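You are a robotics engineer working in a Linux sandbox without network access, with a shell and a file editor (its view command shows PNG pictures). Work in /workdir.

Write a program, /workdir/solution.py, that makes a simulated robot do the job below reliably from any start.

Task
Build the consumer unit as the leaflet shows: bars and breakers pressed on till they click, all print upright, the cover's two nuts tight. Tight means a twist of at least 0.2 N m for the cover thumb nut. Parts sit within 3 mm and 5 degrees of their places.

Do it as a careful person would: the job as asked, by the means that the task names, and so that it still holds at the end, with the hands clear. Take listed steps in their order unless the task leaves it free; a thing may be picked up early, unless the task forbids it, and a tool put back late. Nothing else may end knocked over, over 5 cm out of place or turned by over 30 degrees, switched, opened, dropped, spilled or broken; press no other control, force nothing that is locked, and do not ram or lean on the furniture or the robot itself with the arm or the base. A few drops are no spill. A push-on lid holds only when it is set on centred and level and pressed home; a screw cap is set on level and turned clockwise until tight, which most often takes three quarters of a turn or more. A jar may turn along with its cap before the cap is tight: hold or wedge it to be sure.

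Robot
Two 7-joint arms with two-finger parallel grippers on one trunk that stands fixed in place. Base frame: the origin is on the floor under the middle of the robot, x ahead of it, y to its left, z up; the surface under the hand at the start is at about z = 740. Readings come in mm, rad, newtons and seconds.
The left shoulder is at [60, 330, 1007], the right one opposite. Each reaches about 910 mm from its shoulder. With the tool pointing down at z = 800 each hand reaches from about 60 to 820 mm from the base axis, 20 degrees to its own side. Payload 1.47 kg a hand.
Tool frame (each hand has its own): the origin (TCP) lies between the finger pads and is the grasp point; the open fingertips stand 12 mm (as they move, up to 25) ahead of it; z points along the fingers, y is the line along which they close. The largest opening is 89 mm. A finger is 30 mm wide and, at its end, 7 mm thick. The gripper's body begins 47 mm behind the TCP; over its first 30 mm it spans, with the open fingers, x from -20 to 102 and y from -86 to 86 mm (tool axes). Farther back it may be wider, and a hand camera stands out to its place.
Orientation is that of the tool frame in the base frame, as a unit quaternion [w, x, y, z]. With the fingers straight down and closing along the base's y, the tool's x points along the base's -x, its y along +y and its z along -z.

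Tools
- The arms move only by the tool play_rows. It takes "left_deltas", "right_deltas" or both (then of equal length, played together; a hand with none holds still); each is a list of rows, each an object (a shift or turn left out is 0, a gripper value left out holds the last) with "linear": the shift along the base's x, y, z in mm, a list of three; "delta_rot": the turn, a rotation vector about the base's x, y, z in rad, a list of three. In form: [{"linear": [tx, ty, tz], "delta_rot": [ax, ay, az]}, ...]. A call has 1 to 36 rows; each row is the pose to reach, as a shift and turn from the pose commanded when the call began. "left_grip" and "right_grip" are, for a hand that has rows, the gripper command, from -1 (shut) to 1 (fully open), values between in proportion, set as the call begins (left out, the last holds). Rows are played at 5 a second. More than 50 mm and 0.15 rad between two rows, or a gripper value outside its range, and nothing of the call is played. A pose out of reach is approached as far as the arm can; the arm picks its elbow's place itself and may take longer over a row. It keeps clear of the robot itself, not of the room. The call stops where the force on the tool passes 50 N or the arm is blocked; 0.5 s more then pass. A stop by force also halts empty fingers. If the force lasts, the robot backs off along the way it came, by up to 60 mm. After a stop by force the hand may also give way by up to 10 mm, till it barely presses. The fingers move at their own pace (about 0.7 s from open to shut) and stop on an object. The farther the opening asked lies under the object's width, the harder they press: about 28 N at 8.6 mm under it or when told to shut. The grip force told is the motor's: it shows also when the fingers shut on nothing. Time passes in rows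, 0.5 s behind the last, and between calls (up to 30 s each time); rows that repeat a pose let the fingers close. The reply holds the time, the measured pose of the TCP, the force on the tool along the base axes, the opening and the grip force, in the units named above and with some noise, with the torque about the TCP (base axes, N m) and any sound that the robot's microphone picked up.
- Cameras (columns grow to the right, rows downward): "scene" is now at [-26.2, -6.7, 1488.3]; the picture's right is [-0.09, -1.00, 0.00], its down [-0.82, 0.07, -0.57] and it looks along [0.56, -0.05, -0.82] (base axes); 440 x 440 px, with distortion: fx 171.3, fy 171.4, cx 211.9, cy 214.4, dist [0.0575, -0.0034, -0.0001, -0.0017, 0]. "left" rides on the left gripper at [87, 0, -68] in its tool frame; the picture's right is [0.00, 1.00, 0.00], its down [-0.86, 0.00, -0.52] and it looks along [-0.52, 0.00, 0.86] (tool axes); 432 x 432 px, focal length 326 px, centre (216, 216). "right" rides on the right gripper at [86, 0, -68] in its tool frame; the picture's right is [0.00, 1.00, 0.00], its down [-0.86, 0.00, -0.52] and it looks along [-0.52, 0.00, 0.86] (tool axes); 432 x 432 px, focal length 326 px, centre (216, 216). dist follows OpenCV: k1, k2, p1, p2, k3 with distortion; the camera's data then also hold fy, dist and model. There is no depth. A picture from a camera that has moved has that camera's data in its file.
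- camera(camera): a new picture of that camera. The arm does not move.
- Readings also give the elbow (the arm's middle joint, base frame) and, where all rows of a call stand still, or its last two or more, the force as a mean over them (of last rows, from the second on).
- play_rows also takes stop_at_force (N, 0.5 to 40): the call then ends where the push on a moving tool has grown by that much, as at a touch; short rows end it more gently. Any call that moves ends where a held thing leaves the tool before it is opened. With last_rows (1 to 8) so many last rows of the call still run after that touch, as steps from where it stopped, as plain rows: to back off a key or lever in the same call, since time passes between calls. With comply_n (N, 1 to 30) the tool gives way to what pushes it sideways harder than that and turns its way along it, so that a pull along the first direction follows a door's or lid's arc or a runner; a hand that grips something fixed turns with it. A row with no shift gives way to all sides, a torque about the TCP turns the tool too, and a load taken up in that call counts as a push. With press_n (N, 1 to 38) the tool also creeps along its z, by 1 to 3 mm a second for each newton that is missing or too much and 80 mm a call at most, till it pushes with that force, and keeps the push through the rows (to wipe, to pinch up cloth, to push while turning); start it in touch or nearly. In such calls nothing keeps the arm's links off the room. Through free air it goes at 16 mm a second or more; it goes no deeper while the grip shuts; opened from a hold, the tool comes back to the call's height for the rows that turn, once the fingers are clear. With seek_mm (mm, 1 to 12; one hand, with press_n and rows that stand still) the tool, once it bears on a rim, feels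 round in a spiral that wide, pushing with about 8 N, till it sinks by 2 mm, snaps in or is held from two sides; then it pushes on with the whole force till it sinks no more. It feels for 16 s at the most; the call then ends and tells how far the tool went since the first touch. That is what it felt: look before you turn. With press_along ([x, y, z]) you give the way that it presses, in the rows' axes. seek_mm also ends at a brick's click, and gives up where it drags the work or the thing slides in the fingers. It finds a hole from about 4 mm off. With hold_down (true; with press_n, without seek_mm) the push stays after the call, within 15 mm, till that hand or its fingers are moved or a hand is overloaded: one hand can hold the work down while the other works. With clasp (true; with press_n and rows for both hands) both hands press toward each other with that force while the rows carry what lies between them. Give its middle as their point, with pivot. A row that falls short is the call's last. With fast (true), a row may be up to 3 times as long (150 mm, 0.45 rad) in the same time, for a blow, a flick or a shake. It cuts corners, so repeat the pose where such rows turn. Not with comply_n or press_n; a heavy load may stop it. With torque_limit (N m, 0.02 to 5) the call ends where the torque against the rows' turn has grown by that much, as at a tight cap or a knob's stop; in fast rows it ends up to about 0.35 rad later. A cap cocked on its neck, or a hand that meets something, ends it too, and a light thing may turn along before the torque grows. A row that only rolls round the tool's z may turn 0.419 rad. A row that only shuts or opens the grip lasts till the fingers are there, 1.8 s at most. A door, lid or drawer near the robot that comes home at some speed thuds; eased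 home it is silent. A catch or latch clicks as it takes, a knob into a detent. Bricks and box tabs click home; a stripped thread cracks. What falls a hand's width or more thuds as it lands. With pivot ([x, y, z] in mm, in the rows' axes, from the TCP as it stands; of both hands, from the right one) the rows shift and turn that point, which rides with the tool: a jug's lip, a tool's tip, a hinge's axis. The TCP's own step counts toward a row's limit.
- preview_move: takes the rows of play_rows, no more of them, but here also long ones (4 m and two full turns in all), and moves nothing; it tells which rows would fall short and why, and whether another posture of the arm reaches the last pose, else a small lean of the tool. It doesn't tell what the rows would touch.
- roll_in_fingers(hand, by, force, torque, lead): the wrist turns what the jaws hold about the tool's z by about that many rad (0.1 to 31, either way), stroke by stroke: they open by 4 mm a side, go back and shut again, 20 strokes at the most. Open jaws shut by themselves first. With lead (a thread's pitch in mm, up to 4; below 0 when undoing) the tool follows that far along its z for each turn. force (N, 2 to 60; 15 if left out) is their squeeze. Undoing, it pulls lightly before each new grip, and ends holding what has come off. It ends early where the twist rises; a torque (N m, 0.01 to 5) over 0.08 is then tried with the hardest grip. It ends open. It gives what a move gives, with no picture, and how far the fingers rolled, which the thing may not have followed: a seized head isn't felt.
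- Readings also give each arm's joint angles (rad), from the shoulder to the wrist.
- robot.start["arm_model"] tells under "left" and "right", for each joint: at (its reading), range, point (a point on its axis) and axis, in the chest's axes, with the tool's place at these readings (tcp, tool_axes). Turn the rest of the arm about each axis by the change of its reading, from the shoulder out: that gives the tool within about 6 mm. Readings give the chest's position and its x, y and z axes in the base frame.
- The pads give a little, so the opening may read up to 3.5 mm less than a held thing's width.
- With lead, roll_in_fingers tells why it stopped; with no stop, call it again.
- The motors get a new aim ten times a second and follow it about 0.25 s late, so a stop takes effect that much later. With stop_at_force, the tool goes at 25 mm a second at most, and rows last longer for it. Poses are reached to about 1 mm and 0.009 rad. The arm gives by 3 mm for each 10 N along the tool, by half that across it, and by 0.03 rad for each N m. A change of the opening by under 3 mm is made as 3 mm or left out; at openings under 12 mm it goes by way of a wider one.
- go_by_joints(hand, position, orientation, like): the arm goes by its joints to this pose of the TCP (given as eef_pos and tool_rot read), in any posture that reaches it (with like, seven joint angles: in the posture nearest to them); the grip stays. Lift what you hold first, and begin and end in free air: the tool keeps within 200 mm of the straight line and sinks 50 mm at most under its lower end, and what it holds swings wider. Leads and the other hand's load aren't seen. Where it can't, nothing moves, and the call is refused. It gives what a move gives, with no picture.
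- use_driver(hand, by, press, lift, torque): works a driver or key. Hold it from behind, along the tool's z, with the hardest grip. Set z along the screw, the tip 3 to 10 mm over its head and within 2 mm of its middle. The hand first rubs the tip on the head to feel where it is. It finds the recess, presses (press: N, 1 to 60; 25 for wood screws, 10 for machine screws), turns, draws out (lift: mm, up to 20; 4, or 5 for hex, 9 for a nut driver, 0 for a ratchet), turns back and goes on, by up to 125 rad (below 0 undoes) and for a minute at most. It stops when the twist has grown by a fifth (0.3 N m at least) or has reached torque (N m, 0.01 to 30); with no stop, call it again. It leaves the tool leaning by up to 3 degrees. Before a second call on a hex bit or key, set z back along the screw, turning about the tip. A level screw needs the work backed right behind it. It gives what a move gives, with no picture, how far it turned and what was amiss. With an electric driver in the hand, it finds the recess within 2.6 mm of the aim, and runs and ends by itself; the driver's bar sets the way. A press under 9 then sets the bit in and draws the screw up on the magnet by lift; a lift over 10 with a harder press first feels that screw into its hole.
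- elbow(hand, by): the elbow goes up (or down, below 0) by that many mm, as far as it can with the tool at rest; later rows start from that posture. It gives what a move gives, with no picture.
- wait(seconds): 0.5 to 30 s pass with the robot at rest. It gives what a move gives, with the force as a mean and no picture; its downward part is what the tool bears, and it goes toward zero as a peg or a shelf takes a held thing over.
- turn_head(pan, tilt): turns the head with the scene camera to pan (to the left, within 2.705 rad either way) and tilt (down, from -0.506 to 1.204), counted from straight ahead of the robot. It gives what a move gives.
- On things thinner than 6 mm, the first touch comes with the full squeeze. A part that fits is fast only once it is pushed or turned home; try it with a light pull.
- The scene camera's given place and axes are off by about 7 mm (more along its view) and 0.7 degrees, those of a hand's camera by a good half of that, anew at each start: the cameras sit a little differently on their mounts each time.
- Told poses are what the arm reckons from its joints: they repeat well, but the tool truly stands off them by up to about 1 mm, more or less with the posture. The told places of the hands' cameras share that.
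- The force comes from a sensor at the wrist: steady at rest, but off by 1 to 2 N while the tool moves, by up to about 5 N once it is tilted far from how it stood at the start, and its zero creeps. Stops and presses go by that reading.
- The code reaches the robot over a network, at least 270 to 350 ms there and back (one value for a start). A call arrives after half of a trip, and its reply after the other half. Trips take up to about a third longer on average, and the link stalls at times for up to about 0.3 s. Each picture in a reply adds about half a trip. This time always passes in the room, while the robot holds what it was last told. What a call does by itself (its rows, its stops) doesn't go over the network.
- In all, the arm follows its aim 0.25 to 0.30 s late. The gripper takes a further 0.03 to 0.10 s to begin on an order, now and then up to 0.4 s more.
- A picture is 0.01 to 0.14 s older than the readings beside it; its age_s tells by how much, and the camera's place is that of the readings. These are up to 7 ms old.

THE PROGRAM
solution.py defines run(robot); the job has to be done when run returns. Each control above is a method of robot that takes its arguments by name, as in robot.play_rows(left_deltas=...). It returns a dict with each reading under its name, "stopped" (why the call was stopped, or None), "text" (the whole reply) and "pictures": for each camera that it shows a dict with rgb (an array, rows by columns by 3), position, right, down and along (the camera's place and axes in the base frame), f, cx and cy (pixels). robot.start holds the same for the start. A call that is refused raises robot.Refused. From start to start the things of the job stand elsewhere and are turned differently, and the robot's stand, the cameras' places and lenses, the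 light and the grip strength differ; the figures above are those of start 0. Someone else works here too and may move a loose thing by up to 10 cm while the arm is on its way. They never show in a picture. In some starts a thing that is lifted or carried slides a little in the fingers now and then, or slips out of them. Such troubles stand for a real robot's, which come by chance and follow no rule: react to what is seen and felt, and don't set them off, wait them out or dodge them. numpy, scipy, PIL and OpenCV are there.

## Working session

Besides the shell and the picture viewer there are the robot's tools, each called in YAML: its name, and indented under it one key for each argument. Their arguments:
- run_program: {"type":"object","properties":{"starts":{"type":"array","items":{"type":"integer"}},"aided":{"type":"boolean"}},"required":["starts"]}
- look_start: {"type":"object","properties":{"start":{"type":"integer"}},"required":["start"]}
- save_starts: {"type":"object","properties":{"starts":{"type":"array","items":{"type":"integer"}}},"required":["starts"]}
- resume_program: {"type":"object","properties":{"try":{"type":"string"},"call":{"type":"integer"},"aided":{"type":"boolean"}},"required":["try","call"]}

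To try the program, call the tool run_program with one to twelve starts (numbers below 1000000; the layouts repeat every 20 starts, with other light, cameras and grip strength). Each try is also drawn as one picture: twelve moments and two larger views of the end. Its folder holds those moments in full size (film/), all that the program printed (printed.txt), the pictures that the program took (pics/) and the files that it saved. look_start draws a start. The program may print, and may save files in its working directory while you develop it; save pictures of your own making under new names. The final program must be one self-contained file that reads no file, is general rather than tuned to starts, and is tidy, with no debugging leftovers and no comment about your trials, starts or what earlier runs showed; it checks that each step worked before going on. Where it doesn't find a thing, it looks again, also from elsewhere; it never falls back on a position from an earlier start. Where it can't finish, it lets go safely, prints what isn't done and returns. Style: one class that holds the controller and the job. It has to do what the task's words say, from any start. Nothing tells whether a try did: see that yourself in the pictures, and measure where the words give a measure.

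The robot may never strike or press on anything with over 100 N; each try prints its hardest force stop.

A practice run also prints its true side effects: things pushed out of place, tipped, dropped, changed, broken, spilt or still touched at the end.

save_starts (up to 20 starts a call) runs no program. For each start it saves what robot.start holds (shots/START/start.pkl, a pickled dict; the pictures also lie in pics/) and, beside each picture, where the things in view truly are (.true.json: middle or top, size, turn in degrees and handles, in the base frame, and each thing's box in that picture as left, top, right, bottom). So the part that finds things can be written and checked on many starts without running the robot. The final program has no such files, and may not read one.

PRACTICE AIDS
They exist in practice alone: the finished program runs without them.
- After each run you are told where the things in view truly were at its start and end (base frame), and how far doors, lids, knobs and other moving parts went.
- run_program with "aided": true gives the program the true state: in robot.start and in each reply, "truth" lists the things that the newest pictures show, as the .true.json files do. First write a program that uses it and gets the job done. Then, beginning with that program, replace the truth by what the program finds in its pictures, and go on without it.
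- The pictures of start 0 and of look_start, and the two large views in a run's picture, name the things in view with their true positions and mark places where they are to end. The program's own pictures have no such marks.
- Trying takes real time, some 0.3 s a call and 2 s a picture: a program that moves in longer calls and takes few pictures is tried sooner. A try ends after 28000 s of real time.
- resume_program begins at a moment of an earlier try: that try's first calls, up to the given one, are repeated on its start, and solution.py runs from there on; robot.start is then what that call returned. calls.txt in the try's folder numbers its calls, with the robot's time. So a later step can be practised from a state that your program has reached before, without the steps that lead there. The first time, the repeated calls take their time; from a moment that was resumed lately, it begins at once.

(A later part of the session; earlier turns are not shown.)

```bash
cd /workdir; cat src/p4* 
```

```text
    # ------------------------------------------------------------ seeing

    def shoot(self, hand):
        """A picture with the tool's pose and the parts of the robot that may block the view."""
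        self.command("wait", seconds=0.5)
        picture = self.robot.camera(camera=hand)["pictures"][hand]
        rgb, f, other = np.asarray(picture["rgb"], np.uint8), picture["f"], OTHER[hand]
        blockers = [self.tool(hand) @ gripper_boxes(self.width(hand))[:8],
                    self.tool(other) @ gripper_boxes(self.width(other)), self.forward(other, self.joints(other))[1]]
        return SimpleNamespace(
            hand=hand, rgb=rgb.astype("f4"), tool=self.tool(hand), blockers=np.concatenate(blockers),
            lens=np.array([[f, 0, picture["cx"] - 0.5], [0, f, picture["cy"] - 0.5], [0, 0, 1]]),
            level=max(np.percentile(rgb.max(-1), 90), 1.0))

    def camera(self, shot):
        return shot.tool @ self.mount[shot.hand]

    def project(self, shot, points):
        """The pixels of points, and their depths."""
        camera = self.camera(shot)
        rays = (points - camera[:3, 3]) @ camera[:3, :3] @ shot.lens.T
        return rays[..., :2] / np.maximum(rays[..., 2:], 1), rays[..., 2]

    def in_sight(self, shot, points, solids):
        """Which points lie in the picture with neither the solids nor the robot before them."""
        pixels, depth = self.project(shot, points)
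        seen = (depth > 20) & (pixels > 4).all(1) & (pixels < shot.rgb.shape[0] - 5).all(1)
        eye = self.camera(shot)[:3, 3]
        seen[seen] = ~hidden(points[seen], eye, solids)
        seen[seen] = ~hidden(points[seen], eye, shot.blockers, skin=-1.8)
        return seen

    @staticmethod
    def sample(shot, pixels):
        pixels = np.asarray(pixels, np.float32)
        flat = pixels.reshape(len(pixels), -1, 2)
        colours = cv2.remap(shot.rgb, flat, None, cv2.INTER_LINEAR, borderMode=cv2.BORDER_REPLICATE)
        return colours.reshape(pixels.shape[:-1] + (3,))

    def balanced(self, shot, colours):
        """Colours without the camera's cast, on a scale where the picture's bright parts are 1."""
        return colours * (self.gains[shot.hand] / shot.level).astype("f4")

    @staticmethod
    def likeness(colours, material):
        """How well balanced colours match a material, from 0 to 1."""
        low, high = np.float32(COLOURS[material]).T
        hsv = cv2.cvtColor(colours.reshape(1, -1, 3), cv2.COLOR_RGB2HSV)[0]
        off = hsv - (low + high) / 2
        off[:, 0] = ((off[:, 0] + 180) % 360 - 180) * (hsv[:, 1] > 0.14)
        off = np.maximum(abs(off) - (high - low) / 2, 0) / np.float32((0.3 * (high - low)[0], 0.07, 0.07))
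        return np.exp(-0.5 * dot(off, off)).reshape(colours.shape[:-1])

    def find_edges(self, shot, points, ways, reach):
        """For points on model edges, the picture's nearest strong edge within a reach in pixels.

        Gives the edges' normals in the picture, the offsets along them and the contrasts.
        """
        pixels = self.project(shot, points)[0]
        along = unit(self.project(shot, points + 0.1 * ways)[0] - pixels)
        normals = along[:, ::-1] * (1, -1)
        steps = np.arange(-reach - 1, reach + 1.01, 0.5)
        across = pixels[:, None] + normals[:, None] * steps[:, None]
        profile = sum(self.sample(shot, across + k * along[:, None]) for k in (-1.2, 0, 1.2)) / 3
        slope = length(profile[:, 2:] - profile[:, :-2])
        before, at, after = slope[:, :-2], slope[:, 1:-1], slope[:, 2:]
        steps = steps[2:-2]
        merit = np.sqrt(at) * (at >= before) * (at >= after) * np.exp(-0.5 * (steps / reach) ** 2)
        best = np.arange(len(points)), merit.argmax(1)
        bend = np.minimum(before[best] - 2 * at[best] + after[best], -1e-6)
        offsets = steps[best[1]] + 0.25 * np.clip((before[best] - after[best]) / bend, -1, 1)
        contrast = (merit[best] > 0) * at[best] / (profile.mean((1, 2)) + 0.25 * shot.level)
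        return normals, offsets, contrast

    def edge_equations(self, shot, points, ways, reach):
        """Robustly weighted edge offsets, and their change per mm that each point moves."""
        normals, offsets, contrast = self.find_edges(shot, points, ways, reach)
        pixels = self.project(shot, points)[0]
        rates = np.stack([dot(self.project(shot, points + 0.01 * axis)[0] - pixels, normals) / 0.01
                          for axis in (X, Y, Z)], 1)
        weights = np.clip((contrast - 0.03) / 0.09, 0, 1)
        return rates, offsets, weights

    @staticmethod
    def solve(rows, offsets, weights, reach, prior, drift):
        """One robust least-squares step, drawn back by the prior against the drift so far."""
        step = np.zeros(rows.shape[1])
        for scale in (reach, reach / 2.5, reach / 5):
            trust = weights / (1 + ((offsets - rows @ step) / scale) ** 2) ** 2
            normal = (rows.T * trust) @ rows + np.diag(prior)
            step = np.linalg.solve(normal, (rows.T * trust) @ offsets - prior * drift)
        return step

    @staticmethod
    def motion_rows(rates, points, axes, pivot):
        """The offsets' change with a shift along, and a turn about, axes through a pivot."""
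        return np.hstack([rates @ axes, np.cross(points - pivot, rates) @ axes])

    @staticmethod
    def nudged(pose, step, axes, pivot):
        angle = axes @ step[3:]
        return shift(axes @ step[:3]) @ spin(unit(angle), length(angle), pivot) @ pose

    def fit(self, shape, pose, shots, others, slack=ON_TABLE, axes=np.eye(3), reaches=(5, 3, 2)):
        """Moves a shape till its edges lie on those in the pictures.

        `slack` tells how far it may be off along and about the axes; `others` may hide it.
        """
        drift, seen = np.zeros(6), None
        for reach in reaches:
            points, ways = place(pose, shape.edges), rotate(pose[:3, :3], shape.edge_ways)
            if seen is None or reach == reaches[-1]:
                solids = np.concatenate([pose @ shape.boxes, others])
                seen = [self.in_sight(shot, points, solids) for shot in shots]
            found = [(points[s],) + self.edge_equations(shot, points[s], ways[s], reach)
                     for shot, s in zip(shots, seen) if s.any()]
            if not found:
                break
            points, rates, offsets, weights = map(np.concatenate, zip(*found))
            pivot = place(pose, shape.centre)
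            step = self.solve(self.motion_rows(rates, points, axes, pivot), offsets, weights,
                              reach, np.asarray(slack) ** -2.0, drift)
            pose, drift = self.nudged(pose, step, axes, pivot), drift + step
        return pose

    def judge(self, shape, pose, shots, others, paints):
        """How well the pictures bear out a shape at a pose.

        Gives the share of it in view, the share of its edges found and, for each paint,
        how well its colours match.
        """
        solids = np.concatenate([pose @ shape.boxes, others])
        points, ways = place(pose, shape.edges), rotate(pose[:3, :3], shape.edge_ways)
        faces, normals = place(pose, shape.faces), rotate(pose[:3, :3], shape.normals)
        hits, colours, materials, share = [], [], [], 0.0
        for shot in shots:
            eye = self.camera(shot)[:3, 3]
            seen = self.in_sight(shot, points, solids)
            if seen.sum() < 8:
                continue
            share = max(share, seen.sum() / (~hidden(points, eye, pose @ shape.boxes)).sum())
            _, offsets, contrast = self.find_edges(shot, points[seen], ways[seen], 2)
            hits.append(np.clip((contrast - 0.03) / 0.05, 0, 1) * np.exp(-0.5 * (offsets / 0.9) ** 2))
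            seen = dot(unit(eye - faces), normals) > 0.35
            seen[seen] = self.in_sight(shot, faces[seen], solids)
            if seen.any():
                colours.append(self.balanced(shot, self.sample(shot, self.project(shot, faces[seen])[0])))
                materials.append(shape.materials[seen])
        if not colours:
            return 0.0, 0.0, dict.fromkeys(paints, 0.0)
        colours, materials = np.concatenate(colours), np.concatenate(materials)
        match = {}
        for paint in paints:
            fits = [self.likeness(colours[materials == m], paint if m == "paint" else m).mean()
                    for m in np.unique(materials)]
            match[paint] = np.exp(np.log(np.maximum(fits, 0.01)).mean())
            if paint and "paint" not in materials:
                match[paint] *= 0.5
        return share, np.concatenate(hits).mean(), match

    def overhead(self, shots, weights, area, height, cell):
        """The pictures laid onto a level plane: their colours, and their edges by doubled angle."""
        plane = np.array([[cell, 0, area[0, 0]], [0, cell, area[0, 1]], [0, 0, height], [0, 0, 1]])
        size = tuple(int(n) + 1 for n in (area[1] - area[0]) / cell)
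        colours, edges = np.zeros(size[::-1] + (3,), "f4"), np.zeros(size[::-1] + (2,), "f4")
        total = np.full(size[::-1] + (1,), 1e-6, "f4")
        for shot, weight in zip(shots, weights):
            camera = self.camera(shot)
            warp = dict(M=shot.lens @ inverse(camera)[:3] @ plane, dsize=size,
                        flags=cv2.INTER_LINEAR | cv2.WARP_INVERSE_MAP)
            blur = 0.35 * cell * shot.lens[0, 0] / abs(camera[2, 3] - height)
            view = cv2.warpPerspective(self.balanced(shot, cv2.GaussianBlur(shot.rgb, None, blur)), **warp)
            weight = cv2.erode(cv2.warpPerspective(weight, **warp), None)[..., None]
            logs = cv2.log(view + 0.2)
            gx, gy = cv2.Sobel(logs, -1, 1, 0, scale=1 / 8), cv2.Sobel(logs, -1, 0, 1, scale=1 / 8)
            add = np.ones((1, 3), "f4")
            xx, xy, yy = (cv2.transform(product, add) for product in (gx * gx, gx * gy, gy * gy))
            edges += weight * np.dstack([xx - yy, 2 * xy]) / (xx + yy + 0.006)[..., None]
            colours += weight * view
            total += weight
        return colours / total, cv2.GaussianBlur(edges / total, None, 0.7)

    def view_weights(self, shot, solids):
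        """Favours the pixels that look straight down, and leaves out the fingers and some solids."""
        camera, size = self.camera(shot), shot.rgb.shape[0]
        columns, rows = np.meshgrid(*[np.linspace(0, size - 1, 24)] * 2)
        rays = unit(np.dstack([columns, rows, np.ones_like(rows)]) @ inverse(shot.lens).T @ camera[:3, :3].T)
        weights = cv2.resize(np.clip(-rays[..., 2], 0, 1).astype("f4") ** 8, (size, size))
        corners = np.array(list(itertools.product((-1, 1), repeat=3)))
        for solid in np.concatenate([shot.blockers[:8], solids]):
            pixels, depths = self.project(shot, place(solid, corners))
            if depths.min() > 5:
                cv2.fillConvexPoly(weights, cv2.convexHull(pixels.astype(np.int32)), 0)
        return weights

    def lying(self, shape, rest, position=(0, 0), yaw=0.0, ground=0.0):
        """The pose of a shape that rests on the table with its centre over a position."""
        pose = frame(turn(Z, yaw) @ rest)
        pose[:2, 3] = position - place(pose, shape.centre)[:2]
        pose[2, 3] = self.table + ground - lowest(pose @ shape.boxes)
        return pose

    def template(self, shape, rest):
        """The edges and the faces that a resting shape shows from above, about its centre."""
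        def some(mask, count):
            own = np.flatnonzero(mask)
            return own[np.linspace(0, len(own) - 1, min(len(own), count)).astype(int)]

        pose = self.lying(shape, rest)
        solids, sky = pose @ shape.boxes, np.array([0, 0, 1e5])
        points, ways = place(pose, shape.edges), rotate(rest, shape.edge_ways)
        level = (abs(ways[:, 2]) < 0.7) & (points[:, 2] < self.table + 100)
        if shape.box_edges:
            level &= ~hidden(points + 0.1 * Z, sky, solids, skin=-0.01)
        level = some(level, min(90, int(20 + 0.7 * shape.radius)))
        faces = place(pose, shape.faces)
        top = (rotate(rest, shape.normals)[:, 2] > 0.3) & (faces[:, 2] < self.table + 100)
        top &= ~hidden(faces, sky, solids)
        spots = [[(faces[i], m) for i in some(top & (shape.materials == m), 14)]
                 for m in np.unique(shape.materials[top])]
        return points[level], np.arctan2(ways[level, 1], ways[level, 0]), sum(spots, [])

    def propose(self, shape, rest, paints, views, area, count, grounds=(0,)):
        """The likeliest poses of a resting shape with their scores, by sliding its template over overhead views."""
        cell = 3.0 if shape.radius < 100 else 6.0
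        points, angles, spots = self.template(shape, rest)
        reach = int(max([length(points[:, :2]).max()] + [length(p[:2]) for p, _ in spots]) / cell) + 2

        @functools.cache
        def response(level, key):
            colours, edges = views(self.table + level, cell)
            if isinstance(key, str):
                match = np.max([self.likeness(colours, m) for m in (paints if key == "paint" else [key])], 0)
            else:
                match = -edges @ np.float32([np.cos(key * np.pi / 6), np.sin(key * np.pi / 6)])
            return np.pad((100 * match).astype(np.int16), reach)

        def mean(places, keys, yaw):
            cells = np.round((places @ turn(Z, yaw).T - self.table * Z) / (cell, cell, 6)).astype(int).tolist()
            totals = np.zeros((len(grounds),) + views(self.table, cell)[1].shape[:2], np.int16)
            for (total, ground), ((i, j, k), key) in itertools.product(zip(totals, grounds), zip(cells, keys)):
                total += response(6 * k + ground, key)[j + reach:, i + reach:][:total.shape[0], :total.shape[1]]
            return np.maximum(totals, 0) * np.float32(0.01 / max(len(keys), 1))

        best, best_yaw = -1, 0
        low, high = shape.yaws if rest[2, 2] == 1 else (-np.pi, np.pi)
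        for yaw in np.arange(low, high + 1e-6, np.pi / (reach + 8)):
            bins = (np.round((angles + yaw) * 12 / np.pi).astype(int) % 12).tolist()
            score = mean(points, bins, yaw) * mean(np.reshape([p for p, _ in spots], (-1, 3)), [m for _, m in spots], yaw)
            best_yaw = np.where(score > best, np.float32(yaw), best_yaw)
            best = np.maximum(best, score)
        found = []
        for ground, scores, yaws in zip(grounds, best, best_yaw):
            rows, columns = np.nonzero((scores == cv2.dilate(scores, np.ones((9, 9), np.uint8))) & (scores > 0.04))
            order = np.argsort(-scores[rows, columns])[:count]
            found += [(scores[j, i], self.lying(shape, rest, area[0] + cell * np.array([i, j]), yaws[j, i], ground))
                      for j, i in zip(rows[order], columns[order])]
        return found
```

```bash
cd /workdir; cat src/p5*
```

```text
    # ------------------------------------------------------------ finding things

    @staticmethod
    def view(eye, target, heading):
        """The tool pose at which the camera looks at a target with the picture's top toward a heading."""
        along = unit(target - eye)
        right = unit(np.cross(along, heading))
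        return frame(np.stack(np.broadcast_arrays(right, np.cross(along, right), along), -1), eye) @ inverse(CAMERA)

    def survey(self):
        """Pictures of the whole table from above, each time from other viewpoints."""
        shots, (dx, dy, lean) = [], next(self.surveys)
        for hand, inner, outer in (("left", 100, 400), ("right", -200, -500)):
            if hand not in self.held:
                self.open_to(hand, FULL_OPENING)
            for x, y in ((400, inner), (700, inner), (700, outer), (400, outer)):
                eye = np.array([x + dx, y + dy, self.table + 420])
                with contextlib.suppress(RuntimeError, self.robot.Refused):
                    self.go_to(hand, self.view(eye, eye + (lean, 0, -1), X))
                    shots.append(self.shoot(hand))
        return shots

    def look_at(self, hand, target, distance, count, leans=(0.25, 0.55)):
        """Pictures of a place from viewpoints that differ as much as the arm allows."""
        compass = turn(Z, np.arange(8) * np.pi / 4)
        eyes = target + distance * (compass[:, None] @ turn(Y, leans) @ Z).reshape(-1, 1, 3)
        tools = self.view(eyes, target, compass @ X).reshape(-1, 4, 4)
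        cost, postures = self.reach(hand, tools)
        cost[clearance(tools[:, None] @ self.hand_boxes(hand), self.obstacles(), 30) < 25] = np.inf
        shots = []
        while len(shots) < count and np.isfinite(cost).any():
            best = (cost + 0.05 * ((postures - self.joints(hand)) ** 2).sum(1)).argmin()
            with contextlib.suppress(RuntimeError, self.robot.Refused):
                self.travel(hand, postures[best], tools[best])
                shots.append(self.shoot(hand))
                cost += 2 * (tools[:, :3, :3] * tools[best, :3, :3]).sum((1, 2)) + 8 * tools[:, :3, 2] @ tools[best, :3, 2]
            cost[best] = np.inf
        return shots

    def calibrate(self, shots):
        """Finds where the cameras sit, and the table's height, from views of the base and the open fingers."""
        def equations(shot, points, ways, reach, of_base):
            camera = self.camera(shot)
            rates, offsets, weights = self.edge_equations(shot, points, ways, reach)
            rows = np.zeros((len(rates), 3, 6))
            rows[:, 0] = of_base * self.motion_rows(rates, points, np.eye(3), pose[:3, 3])
            rows[:, 1 + HANDS.index(shot.hand)] = -self.motion_rows(rates, points, camera[:3, :3], camera[:3, 3])
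            return rows.reshape(-1, 18), offsets, weights * (1 if of_base else 20)

        shape, drift, blends = self.shapes["base"], np.zeros(18), []
        for hand in HANDS:
            own = [shot for shot in shots if shot.hand == hand]
            blends.append(SimpleNamespace(hand=hand, tool=np.eye(4), lens=own[0].lens, level=1.0,
                                          rgb=sum(shot.rgb / np.float32(shot.level) for shot in own) / len(own)))
        prior = np.array((30, 30, 1, 1e-5, 1e-5, 0.5) + 2 * (3, 3, 5, 0.01, 0.01, 0.01)) ** -2.0
        for turn_number, reach in enumerate((10, 10, 8, 6, 4, 9, 5, 3, 2, 2)):
            pose, solids = self.poses["base"], self.solids()
            points, ways = place(pose, shape.edges), rotate(pose[:3, :3], shape.edge_ways)
            found = [equations(shot, points[seen], ways[seen], reach, True)
                     for shot in shots if (seen := self.in_sight(shot, points, solids)).any()]
            if turn_number >= 5:
                found += [equations(blend, *finger_outline(self.width(blend.hand)), reach, False) for blend in blends]
            step = self.solve(*map(np.concatenate, zip(*found)), reach, prior, drift)
            drift += step
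            self.poses["base"] = self.nudged(pose, step[:6], np.eye(3), pose[:3, 3])
            for hand, own in zip(HANDS, step[6:].reshape(2, 6)):
                self.mount[hand] = self.mount[hand] @ self.nudged(np.eye(4), own, np.eye(3), np.zeros(3))
        self.table = self.poses["base"][2, 3]

    def balance(self, shots):
        """Takes each camera's colour cast from the whitest things that it shows."""
        for hand in {shot.hand for shot in shots}:
            colours = np.concatenate([shot.rgb[::4, ::4].reshape(-1, 3) for shot in shots if shot.hand == hand]) + 1
            colours = colours[(colours.max(1) < 250) & (colours.min(1) > 80)]
            pale = colours[colours[:, 2] / colours[:, 0] > np.percentile(colours[:, 2] / colours[:, 0], 85)]
            self.gains[hand] = np.median(pale.mean(1, keepdims=True) / pale, 0)

    def sighting(self, names, pose, shots, slack, reaches):
        """A guessed pose after fitting, with a score for each of some things of one shape."""
        shape, others = self.shape(names[0]), self.solids()
        pose = self.fit(shape, pose, shots, others, slack, reaches=reaches)
        share, edges, match = self.judge(shape, pose, shots, others, {KINDS[name].paint for name in names})
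        scores = {name: min(1, 2 * share) * edges * match[KINDS[name].paint] for name in names}
        return SimpleNamespace(pose=pose, boxes=pose @ shape.boxes, scores=scores)

    def sightings(self, names, shots, views, area):
        """The poses in which things of one shape seem to rest on the table."""
        shape, paints = self.shape(names[0]), {KINDS[name].paint for name in names}
        guesses = [pose for rest in shape.rests
                   for _, pose in self.propose(shape, rest, paints, views, area, 5 + len(names))]
        if shape.box_edges and shape.twins == 1:
            guesses += [pose @ spin(Z, np.pi) for pose in guesses if pose[2, 2] > 0.9]
        reaches = (8, 5, 3, 2) if shape.radius > 100 else (4, 3, 2)
        return [self.sighting(names, pose, shots, ON_TABLE, reaches) for pose in guesses]

    def note(self, name, pose):
        self.poses[name] = pose
        self.lost.pop(name, None)
        if self.on_table(name):
            self.spots.append(place(pose, self.shape(name).centre)[:2])

    def detect(self, names, shots, area, least=FAIR_FIT):
        """Finds things that rest on the table, the large ones first, and notes their poses."""
        area = np.array(area, float)
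        for keys in (["base"], ["leaflet"], ["cover"], ["busbar", "terminal", "double", "single", "nut"]):
            weights, found = [self.view_weights(shot, self.solids()) for shot in shots], []
            views = functools.cache(functools.partial(self.overhead, shots, weights, area))
            for key in keys:
                wanted = [name for name in names if KINDS[name].shape == key]
                if wanted:
                    found += self.sightings(wanted, shots, views, area)
            taken, distinct = self.solids(), []
            for seen in sorted(found, key=lambda seen: -max(seen.scores.values())):
                if max(seen.scores.values()) > min(least, POOR_FIT) and clearance(seen.boxes, taken) > -2.5:
                    taken = np.concatenate([taken, seen.boxes])
                    distinct.append(seen)
            scores = np.array([[seen.scores.get(name, 0) for seen in distinct] for name in names])
            for i, j in zip(*linear_sum_assignment(scores, maximize=True)):
                if scores[i, j] > least:
                    self.note(names[i], distinct[j].pose)

    def detect_tumbled(self, name, shots, area):
        """Finds a part that has come to rest anyhow, also on or in other things."""
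        shape, area, ground = self.shape(name), np.array(area, float), box(0, 1500, -1200, 1200, 0, self.table)
        weights, solids = [self.view_weights(shot, NO_BOXES) for shot in shots], np.vstack([self.solids(), [ground]])
        views = functools.cache(functools.partial(self.overhead, shots, weights, area))
        guesses = [guess for rest in ANYHOW if shape.radius < 100 or rest[2, 2] > 0.85
                   for guess in self.propose(shape, rest, [KINDS[name].paint], views, area, 3, (0, 12, 24, 42, 60))]
        guesses = [pose for _, pose in sorted(guesses, key=lambda guess: -guess[0])
                   if -8 < clearance(pose @ shape.boxes, solids) < 8]
        found = [self.sighting([name], pose, shots, TUMBLED, (8,) + CLOSING_IN) for pose in guesses[:80]]
        found = [seen for seen in found if -3.5 < clearance(seen.boxes, solids) < 4]
        best = max(found, key=lambda seen: seen.scores[name], default=None)
        log("    tumbled", len(guesses), sorted([round(s.scores[name], 2) for s in found])[::-1][:8], best and pose6(best.pose))
        if best and best.scores[name] > 0.4:
            self.note(name, best.pose)

    def explore(self):
        """Finds the base and the leaflet, calibrates the cameras on the base and finds the parts."""
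        self.poses, self.table, self.mount = {}, TABLE, dict.fromkeys(HANDS, CAMERA)
        shots = self.survey()
        self.balance(shots)
        self.detect(["base", "leaflet"], shots, WORKSPACE, ROUGH_FIT)
        if "base" not in self.poses:
            raise RuntimeError("the base is not found")
        close = [shot for hand in HANDS[::-1] for shot in self.look_at(hand, place(self.poses["base"], 20 * Z), 270, 4)]
        self.calibrate(shots + close)
        for hand in HANDS:
            views = [shot for shot in close if shot.hand == hand]
            if self.judge(self.shapes["base"], self.poses["base"], views, NO_BOXES, [])[1] < GOOD_FIT and views:
                raise RuntimeError("the views of the base do not agree")
        self.calibrated = True
        self.poses.pop("leaflet", None)
        self.lost = {name: None for name in KINDS if name != "base"}
        self.detect(list(self.lost), shots, WORKSPACE)

    def free_hand(self, target):
        """Opens the empty hand that is better placed to look at a point."""
        hand = min((hand for hand in HANDS if hand not in self.held),
                   key=lambda hand: abs(length(self.arms[hand].points[0] - target) - 450))
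        self.open_to(hand, FULL_OPENING)
        return hand

    def look_for(self, name, point):
        """Looks for a thing round about a point: on the table, in its place, or lying anyhow."""
        target = np.array([point[0], point[1], self.table])
        shots = self.look_at(self.free_hand(target), target, 340, 3, leans=(0.1, 0.35))
        if not shots:
            return
        self.review(shots, list(self.poses))
        for other in list(self.lost):
            if self.lost[other] is not None and length(self.lost[other][:2] - target[:2]) < 150 or other == name:
                self.detect([other], shots, (target[:2] - 250, target[:2] + 250), GOOD_FIT)
        if name in self.lost and name in PARTS and "base" in self.poses:
            seats = [seat for seat in self.seats(name)[:2] if self.stands(name, seat, shots)]
            if seats and name == self.next_part():
                self.placed[name] = seats[0]
                del self.lost[name]
            else:
                self.detect_tumbled(name, shots, (target[:2] - 190, target[:2] + 190))

    def search(self):
        """Looks for the lost things where they were, then all over the table, then in and on the base and the cover."""
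        name = self.next_part()
        for _ in range(4):
            seen_at = [(other, point) for other, point in self.lost.items() if point is not None]
            if seen_at:
                self.look_for(*seen_at[0])
                if seen_at[0][0] in self.lost:
                    self.lost[seen_at[0][0]] = None
        for _ in range(2):
            if self.lost:
                shots = self.survey()
                self.review(shots, list(self.poses))
                self.detect(list(self.lost), shots, WORKSPACE)
        for holder in ("base", "cover"):
            if name in self.lost and holder in self.poses:
                self.look_for(name, self.poses[holder][:3, 3])
        if name in self.lost:
            self.detect_tumbled(name, shots, WORKSPACE)
        missing, self.lost = [other for other in ("base", name) if other in self.lost], {}
        if missing:
            raise RuntimeError(f"the {missing[0]} is not found")

    def others(self, name):
        """The boxes of all things but one, at rest or in a hand."""
        return np.concatenate([self.solids(name)] + [self.tool(hand) @ held.pose @ self.shape(held.name).boxes
                                                     for hand, held in self.held.items() if held.name != name])

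    def measure(self, name, guesses, shots, slack):
        """Fits a thing to pictures from several guesses.

        Gives the best pose, its score and the share of the thing that is in view.
        """
        shape, paint, others, fits = self.shape(name), KINDS[name].paint, self.others(name), []
        for guess in guesses:
            pose = self.fit(shape, guess, shots, others, slack, reaches=CLOSING_IN)
            share, edges, match = self.judge(shape, pose, shots, others, [paint])
            fits.append((pose, edges * (1 if name == "base" else np.sqrt(match[paint])), share))
        return max(fits, key=lambda fit: fit[1])

    def on_table(self, name):
        pose, shape = self.poses[name], self.shape(name)
        level = any(pose[2, :3] @ rest[2] > 0.9999 for rest in shape.rests)
        return level and lowest(pose @ shape.boxes) < self.table + 1.5

    def slack(self, name):
        return NEAR_TABLE if self.on_table(name) else IN_SEAT

    def review(self, shots, names, wanted=None):
        """Refits the things that pictures show well, and a wanted one anyway; what is gone counts as lost."""
        for name in names:
            old, shape = self.poses[name], self.shape(name)
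            guess = shift((self.table - lowest(old @ shape.boxes)) * Z) @ old if self.on_table(name) else old
            pose, score, share = self.measure(name, [guess], shots, self.slack(name))
            if name != wanted and (name == "leaflet" or share < (0.6 if shape.radius < 100 else 0.3)):
                continue
            if score < FAIR_FIT:
                self.lost[name] = self.poses.pop(name)[:3, 3]
            elif share > 0.3 or apart(pose, old)[0] > 3:
                self.poses[name] = pose

    def recheck(self, shot, wanted):
        """Refits a thing and its neighbours to a close picture, and raises if one of them is gone."""
        centre = self.poses[wanted][:3, 3]
        self.review([shot], [name for name, pose in self.poses.items()
                             if length(pose[:3, 3] - centre) < self.shape(name).radius + 90], wanted)
        if self.lost:
            raise RuntimeError(f"the {next(iter(self.lost))} is no longer where it was")

    def stands(self, name, seat, shots, fast=False):
        """Whether pictures show a part upright in its place, and all the way down if it is to be fast there."""
        seat, centre = self.poses["base"] @ seat, self.shape(name).centre
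        guesses = [seat @ shift(rise * Z) @ spin(Y, tilt) for rise, tilt in ((0, 0), (3, 0), (6, 0), (5, -0.3))]
        pose, score, _ = self.measure(name, guesses, shots, IN_SEAT)
        off = place(pose, centre) - place(seat, centre)
        height, tilt = (2.2, 0.08) if fast else (11, 0.16) if name in BARS + MODULES else (5, 0.2)
        return score > GOOD_FIT and length(off[:2]) < 4.5 and off[2] < height and pose[2, 2] > np.cos(tilt)

    def look_over(self):
        """Checks where the things on the table are, and that the bars and modules are still fast."""
        self.review(self.survey(), list(self.poses))
        if "base" in self.poses and self.done and "cover" not in self.done:
            shots = self.look_at(self.free_hand(self.poses["base"][:3, 3]), place(self.poses["base"], 40 * Z), 230, 3)
            self.review(shots, ["base"])
            for name in self.done * bool(shots and "base" in self.poses):
                self.count_as_done(name, False)
                if self.stands(name, self.seats(name)[0], shots, fast=True):
                    self.count_as_done(name)
                else:
                    self.clicked.discard(name)
                    self.lost[name] = place(self.poses["base"], KINDS[name].seat)
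        self.unsure = False

    def traced(self, shape, pose, shot):
        """A shape with only the edges that a picture shows well, moved to just where it shows them."""
        points, ways = place(pose, shape.edges), rotate(pose[:3, :3], shape.edge_ways)
        rates, offsets, weights = self.edge_equations(shot, points, ways, 2)
        keep = (weights > 0.6) & self.in_sight(shot, points, pose @ shape.boxes)
        if keep.sum() < 12:
            return shape
        points = points + rates * (offsets / np.maximum(dot(rates, rates), 1e-6))[:, None]
        points += 1.5 * unit(self.camera(shot)[:3, 3] - points)
        return SimpleNamespace(**{**vars(shape), "edges": place(inverse(pose), points[keep]),
                                  "edge_ways": shape.edge_ways[keep]})

    def slid_poses(self, hand):
        """Poses that the part in a hand may have slid to, turning between the pads."""
        held = self.held[hand]
        contact = place(held.pose, held.grasp.contacts[0])
        return np.array([self.tool(hand) @ shift((x, 0, z)) @ spin(Y, angle, contact) @ held.pose
                         for angle in (0, 0.12, -0.12, 0.25, -0.25) for x in (0, 4, -4, 8, -8) for z in (0, 4, -4, 8)])

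    def track(self, hand):
        """Looks whether the part has slid in the fingers, and notes how it lies now; gives the picture."""
        shot = self.shoot(hand)
        held = self.held[hand]
        steady, others = shot.tool @ held.pose, self.others(held.name)

        def merit(pose):
            moved = length(place(pose, held.shape.edges) - place(steady, held.shape.edges)).max()
            return self.judge(held.shape, pose, [shot], others, [])[1] - min(0.06 * np.sqrt(moved), 0.2)

        best = steady
        if merit(steady) < 0.85:
            best = max([steady] + [self.fit(held.shape, guess, [shot], others, IN_HAND, shot.tool[:3, :3], CLOSING_IN)
                                   for guess in self.slid_poses(hand)], key=merit)
        if merit(best) < FAIR_FIT or abs(self.width(hand) - held.grasp.widths[0] + 1) > 3:
            held.doubts += 1
            raise RuntimeError("it cannot be made out in the fingers")
        held.pose = inverse(shot.tool) @ best
        return shot
```

```bash
cd /workdir; cat src/p6*; cat dev/hooks2.py
```

```text
    # ------------------------------------------------------------ choosing grasps

    def grasps(self, name):
        shape = self.shape(name)
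        shape.grasps = shape.grasps or make_grasps(shape)
        return shape.grasps

    def held_grasp(self, hand):
        """The grasp in which a hand really has its part."""
        held = self.held[hand]
        return SimpleNamespace(**{**vars(held.grasp), "tools": inverse(held.pose)[None]})

    def seats(self, name):
        """The poses, in the base's frame, in which a part fits its place."""
        twins = self.shape(name).twins
        return frame(turn(Z, np.arange(twins) * 2 * np.pi / twins), KINDS[name].seat)

    @staticmethod
    def over_seat(name, tools):
        return shift(max(CARRY_HEIGHT - KINDS[name].seat[2], 45) * Z) @ tools

    @staticmethod
    def stood_off(tools):
        return tools @ shift(-STAND_OFF * Z)

    @staticmethod
    def finger_room(tools, widths, gap, obstacles, cap=5.0):
        """How far the gripper stays from obstacles, both gripping and opened by a gap a side."""
        room = np.zeros(len(tools))
        for width in np.unique(widths):
            boxes = np.concatenate([gripper_boxes(width)[:2], gripper_boxes(min(width + 2 * gap, FULL_OPENING))])
            room[widths == width] = clearance(tools[widths == width, None] @ boxes, obstacles, cap)
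        return room

    def hold_costs(self, name, grasps, pose, seating=False):
        """What speaks against each grasp on a thing at a pose: a leaning tool and want of room."""
        tools = pose @ grasps.tools
        lean = 1 + tools[:, 2, 2]
        cost = np.where(lean < 0.55, grasps.costs + (14 if seating else 3) * lean, np.inf)
        if seating:
            off_centre = dot(grasps.contacts, np.cross(grasps.tools[:, :3, 1], Z))
            cost += (off_centre / 8) ** 2
        usable = np.isfinite(cost)
        room = self.finger_room(tools[usable], grasps.widths[usable], 2.5, self.obstacles(name))
        needed = 0.8 if len(tools) > 1 else -0.5
        cost[usable] += np.where(room > needed, ((5 - room) / 4) ** 2, np.inf)
        return cost

    def with_reach(self, hand, grasps, pose, cost, hover):
        """Keeps the best grasp of each group and adds what it costs a hand to get there."""
        order = np.argsort(cost)[:np.isfinite(cost).sum()]
        leaders = order[np.unique(grasps.groups[order], return_index=True)[1]]
        tools, total = pose @ grasps.tools[leaders], np.full(len(cost), np.inf)
        total[leaders] = cost[leaders] + self.reach(hand, tools, hover(tools))[0]
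        return total

    def seat_costs(self, hand, name, grasps, before=0.0):
        """For each of a part's seats and each grasp, what it costs a hand to put the part there."""
        costs = []
        for seat in self.poses["base"] @ self.seats(name):
            cost = before + self.hold_costs(name, grasps, seat, seating=True)
            costs.append(self.with_reach(hand, grasps, seat, cost, functools.partial(self.over_seat, name)))
        return np.array(costs)

    def plan_meeting(self, name, grips):
        """The cost of, and a pose for, a thing in the air that both hands hold at given tool poses."""
        left, right = (place(grips[hand], -200 * Z) for hand in HANDS)
        middle = (grips["left"][:3, 3] + grips["right"][:3, 3]) / 2
        across = unit(left - right)
        ahead = unit(np.cross(across, left + right - 2 * middle) + 1e-6)
        own = frame(squared(np.stack([ahead, across, np.cross(ahead, across)], 1)), middle)
        attitudes = [turn(Z, yaw) @ turn(X, roll) @ turn(Y, pitch)
                     for yaw, roll, pitch in itertools.product((-0.5, 0, 0.5), (-0.35, 0, 0.35), (0, -0.5))]
        spots = np.array(list(itertools.product((380, 480), (-100, 30, 160), [self.table + 170])))
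        poses = (frame(np.array(attitudes)[:, None], spots) @ inverse(own)).reshape(-1, 4, 4)
        beside_base = abs(place(inverse(self.poses["base"]), place(poses, middle))[:, :2]) - (118, 100)
        cost = 0.02 * np.clip(70 - beside_base.max(1), 0, 100)
        obstacles, arms = self.obstacles(name), {}
        for hand in HANDS:
            tools = poses @ grips[hand]
            cost[clearance(tools[:, None] @ gripper_boxes(FULL_OPENING), obstacles, 25) < 25] = np.inf
            extra, postures = self.reach(hand, tools, self.stood_off(tools))
            cost, arms[hand] = cost + 0.5 * extra, self.forward(hand, postures)[1]
        for best in np.argsort(cost)[:10]:
            if np.isfinite(cost[best]) and clearance(arms["left"][best], arms["right"][best]) > 15:
                return cost[best], poses[best]
        return np.inf, None

    def plan_hand_over(self, giver, name, grasps, costs):
        """The best way to pass a part on for seating: cost, the giver's grasp, the taker's, the part's pose."""
        taker, finals, pairs = OTHER[giver], self.grasps(name), []
        firsts = np.argsort(costs)[:min(np.isfinite(costs).sum(), 60)]
        seating = self.seat_costs(taker, name, finals).min(0) if len(firsts) else np.zeros(0)
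        for final in np.argsort(seating)[:min(np.isfinite(seating).sum(), 10)]:
            boxes = gripper_boxes(min(finals.widths[final] + 12, FULL_OPENING))
            boxes = np.concatenate([finals.tools[final] @ shift(-back * Z) @ boxes for back in (0, 35)])
            room = np.minimum(*(self.finger_room(grasps.tools[firsts] @ shift(-back * Z), grasps.widths[firsts],
                                                 5, boxes, 15) for back in (0, 35)))
            total = costs[firsts] + seating[final] + np.where(room > 3, ((15 - room) / 10) ** 2, np.inf)
            pairs += [(total[k], firsts[k], final) for k in np.argsort(total)[:2] if np.isfinite(total[k])]
        best = np.inf, None, None, None
        for cost, first, final in sorted(pairs)[:8]:
            if cost + HAND_OVER_COST + 0.3 < best[0]:
                extra, pose = self.plan_meeting(name, {giver: grasps.tools[first], taker: finals.tools[final]})
                if cost + HAND_OVER_COST + extra < best[0]:
                    best = cost + HAND_OVER_COST + extra, first, subset(finals, final), pose
        return best

    def plan_pick(self, name):
        """The hand and the grasp with which to pick a part up, or None if there is none.

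        It goes to its place in that grasp, or after a hand-over, or else to a handier spot.
        """
        grasps, pose, plans = self.grasps(name), self.poses[name], []
        picking = self.hold_costs(name, grasps, pose)
        for missed in self.missed:
            picking += 3 * (length((grasps.tools - missed)[:, :3] @ (0, 0, 40, 1)) < 15)
        for hand in HANDS:
            alone = self.with_reach(hand, grasps, pose, picking, self.stood_off)
            if np.isfinite(alone.min()):
                plans.append((alone.min() + 50, hand, alone.argmin()))
                for cost in self.seat_costs(hand, name, grasps, picking):
                    cost = self.with_reach(hand, grasps, pose, cost, self.stood_off)
                    plans.append((cost.min(), hand, cost.argmin()))
                if name in BARS + MODULES and min(plans)[0] > alone.min() + HAND_OVER_COST + 1:
                    cost, first = self.plan_hand_over(hand, name, grasps, alone)[:2]
                    plans.append((cost, hand, first or 0))
        if not plans:
            return None
        _, hand, index = min(plans)
        return hand, subset(grasps, index)

    def plan_drag(self, name):
        """A hand, its pose with the shut fingers on top of a part, and a way to draw the part to more room."""
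        pose, shape, obstacles = self.poses[name], self.shape(name), self.obstacles(name)
        centre, fingers = place(pose, shape.centre), gripper_boxes(0)
        tools = frame(turn(Z, np.arange(12) * np.pi / 6) @ turn(X, np.pi), centre + np.arange(120.0)[:, None, None] * Z)
        touching = (clearance(tools[..., None, :, :] @ fingers, pose @ shape.boxes) < 0).sum(0)
        tools, plans = tools[np.minimum(touching, 119), np.arange(12)], []
        reach = {hand: self.reach(hand, tools, self.stood_off(tools))[0] for hand in HANDS}
        for way in np.concatenate([span * turn(Z, np.arange(8) * np.pi / 4) @ X for span in (15, 35)]):
            room = np.min([clearance(shift(share * way) @ tools[:, None] @ fingers, obstacles) for share in (0, 0.5, 1)], 0)
            blocked = -clearance(shift(way + 3 * Z) @ pose @ shape.boxes, obstacles, 0)
            cost = (min(self.hold_costs(name, self.grasps(name), shift(way) @ pose).min(), 8) + blocked
                    + max(330 - centre[0] - way[0], 0) / 20 + self.random.random())
            for hand in HANDS:
                total = np.where(room > 1, cost + reach[hand] + 3 / np.maximum(room, 1), np.inf)
                plans.append((total.min(), hand, tools[total.argmin()], way))
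        cost, *plan = min(plans, key=lambda plan: plan[0])
        if not np.isfinite(cost):
            raise RuntimeError("no hand can get at it")
        return plan

    def plan_put_down(self, hand):
        """A pose on bare table for what a hand holds, as handy for both hands as can be."""
        held, spots = self.held[hand], np.array(self.spots)
        shape, grasp = self.shape(held.name), self.held_grasp(hand)
        spots = np.unique(np.round((spots[:, None] + spots).reshape(-1, 2) / 60), axis=0) * 30
        rests = np.array([self.lying(shape, rest, yaw=yaw) for rest in shape.rests for yaw in np.arange(8) * np.pi / 4])
        fingers = (rests @ grasp.tools)[:, None] @ gripper_boxes(min(grasp.widths[0] + 8, FULL_OPENING))
        drops = np.maximum(self.table - lowest(fingers), 0)
        usable = ((rests @ grasp.tools)[:, 2, 2] < -0.45) & (drops < 20)
        rests, drops = (shift(drops[:, None] * Z) @ rests)[usable], np.tile(drops[usable], len(spots))
        poses = (shift(np.pad(spots, ((0, 0), (0, 1))))[:, None] @ rests).reshape(-1, 4, 4)
        tools, centres = poses @ grasp.tools, place(poses, shape.centre)
        room = clearance(poses[:, None] @ shape.boxes, self.solids(), 40)
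        farthest = np.max([length(centres - self.arms[h].points[0]) for h in HANDS], 0)
        cost = np.where(room > 8, (40 - room) / 10 + abs(farthest - 620) / 50 + 3 * (poses[:, 2, 2] < 0.5)
                        + drops / 2 + 3 * tools[:, 2, 2] + np.maximum(380 - centres[:, 0], 0) / 30, np.inf)
        best = np.argsort(cost)[:min(np.isfinite(cost).sum(), 400)]
        best = best[self.finger_room(tools[best], grasp.widths.repeat(len(best)), 4, self.obstacles()) > -0.5]
        cost = cost[best] + self.reach(hand, tools[best], shift(CARRY_HEIGHT * Z) @ tools[best])[0]
        if not np.isfinite(cost).any():
            raise RuntimeError("there is no place to put it down")
        return poses[best[cost.argmin()]]
def _measured(s, r, t, name, guesses, shots, slack, *a, **k):
    g = guesses[0]; d = inverse(g) @ r[0]
    if name == s._want or len(guesses) > 1 or r[1] < 0.4 and r[2] > 0.3 or name == 'base' or slack != NEAR_TABLE or np.linalg.norm(d[:3, 3]) > 2: log('    measure', name, len(guesses), 'score', float(r[1]), 'share', float(r[2]), 'moved', pose6(d), *(['cpu', t] if t > 0.3 else []))
_wrap('measure', _measured)
Builder._want = None
def _begin(kind):
    def f(s, *a, **k):
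        _os.makedirs('snap', exist_ok=True)
        st = snapshot(s); st['state'] = None
        _pickle.dump(st, open('snap/%04d.pkl' % s.robot.n, 'wb'))
        log('==', kind, '@%d' % s.robot.n, *[x for x in a if isinstance(x, str)], [h.name for h in s.held.values()])
    return f
for _n in ('pick', 'pass_on', 'search', 'fasten', 'explore', 'withdraw', 'look_over'): _wrap(_n, before=_begin(_n))
for _n in ('seat', 'hand_over', 'put_down', 'wiggle', 'drag', 'look_for', 'survey'): _wrap(_n, before=lambda s, *a, _n=_n, **k: log(' --', _n, *[x for x in a if isinstance(x, str)], *([a[1][:3, 3]] if _n == 'press' else [])))
def _planned(s, r, t, name):
    if not r: return log('    plan NONE')
    g = r[1]; T = s.poses[name] @ g.tools[0]
    log('    plan', r[0], 'w', float(g.widths[0]), 'lean', float(np.degrees(np.arccos(np.clip(-T[2, 2], -1, 1)))), 'tip', place(g.tools[0], finger_tip(g.widths[0]) * Z), 'cpu', t)
_wrap('plan_pick', _planned)
_wrap('fasten', lambda s, r, t, name: log('DONE', name, 't', float(s.robot.t)))
_wrap('close_on', lambda s, r, t, hand, name, grasp, *a: log('    gripped off', pose6(s.held[hand].pose @ grasp.tools[0]), 'traced', len(s.held[hand].shape.edges)))
def _track(f):
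    def g(s, hand):
        old = s.held[hand].pose; shot = f(s, hand); h = s.held[hand]
        log('    track', h.name, 'edges', float(s.judge(h.shape, shot.tool @ h.pose, [shot], s.others(h.name), [])[1]), *([] if np.allclose(old, h.pose) else ['SLID', pose6(inverse(old) @ h.pose)]))
        return shot
    return g
Builder.track = _track(Builder.track)
def _traced(name):
    f = getattr(Builder, name)
    def g(s, *a):
        try: return f(s, *a)
        except (RuntimeError, s.robot.Refused) as e: log('TROUBLE', name, str(e)[:150]); raise
        except Exception: log('TROUBLE BUG', _tb.format_exc()); raise
    setattr(Builder, name, g)
_traced('advance'); _traced('recover')
def restore(p, run, n):
    """a Builder in the state that a run's newest snapshot up to call n holds"""
    import glob
    start = p.start; p.start = _pickle.load(open('/workdir/shots/0/start.pkl', 'rb'))
    b = Builder(p); p.start = start
    f = [f for f in sorted(glob.glob('/workdir/runs/%s/snap/*.pkl' % run)) if int(f[-8:-4]) <= n][-1]
    b.__dict__.update(_pickle.load(open(f, 'rb'))); b.state = start; p.n = n
    for h in b.held.values(): h.doubts = getattr(h, 'doubts', 0)
    if not isinstance(b.placed, dict): b.placed = {}; b.calibrated = True
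    done, b.done = b.done, []
    for d in done: b.count_as_done(d)
    if not isinstance(b.clicked, set): b.clicked = set(); b.unsure = False
    return b
def dev_run(p):
    Builder(p).build()
if _os.path.exists('/workdir/dev/hooks3.py'): exec(open('/workdir/dev/hooks3.py').read())
```

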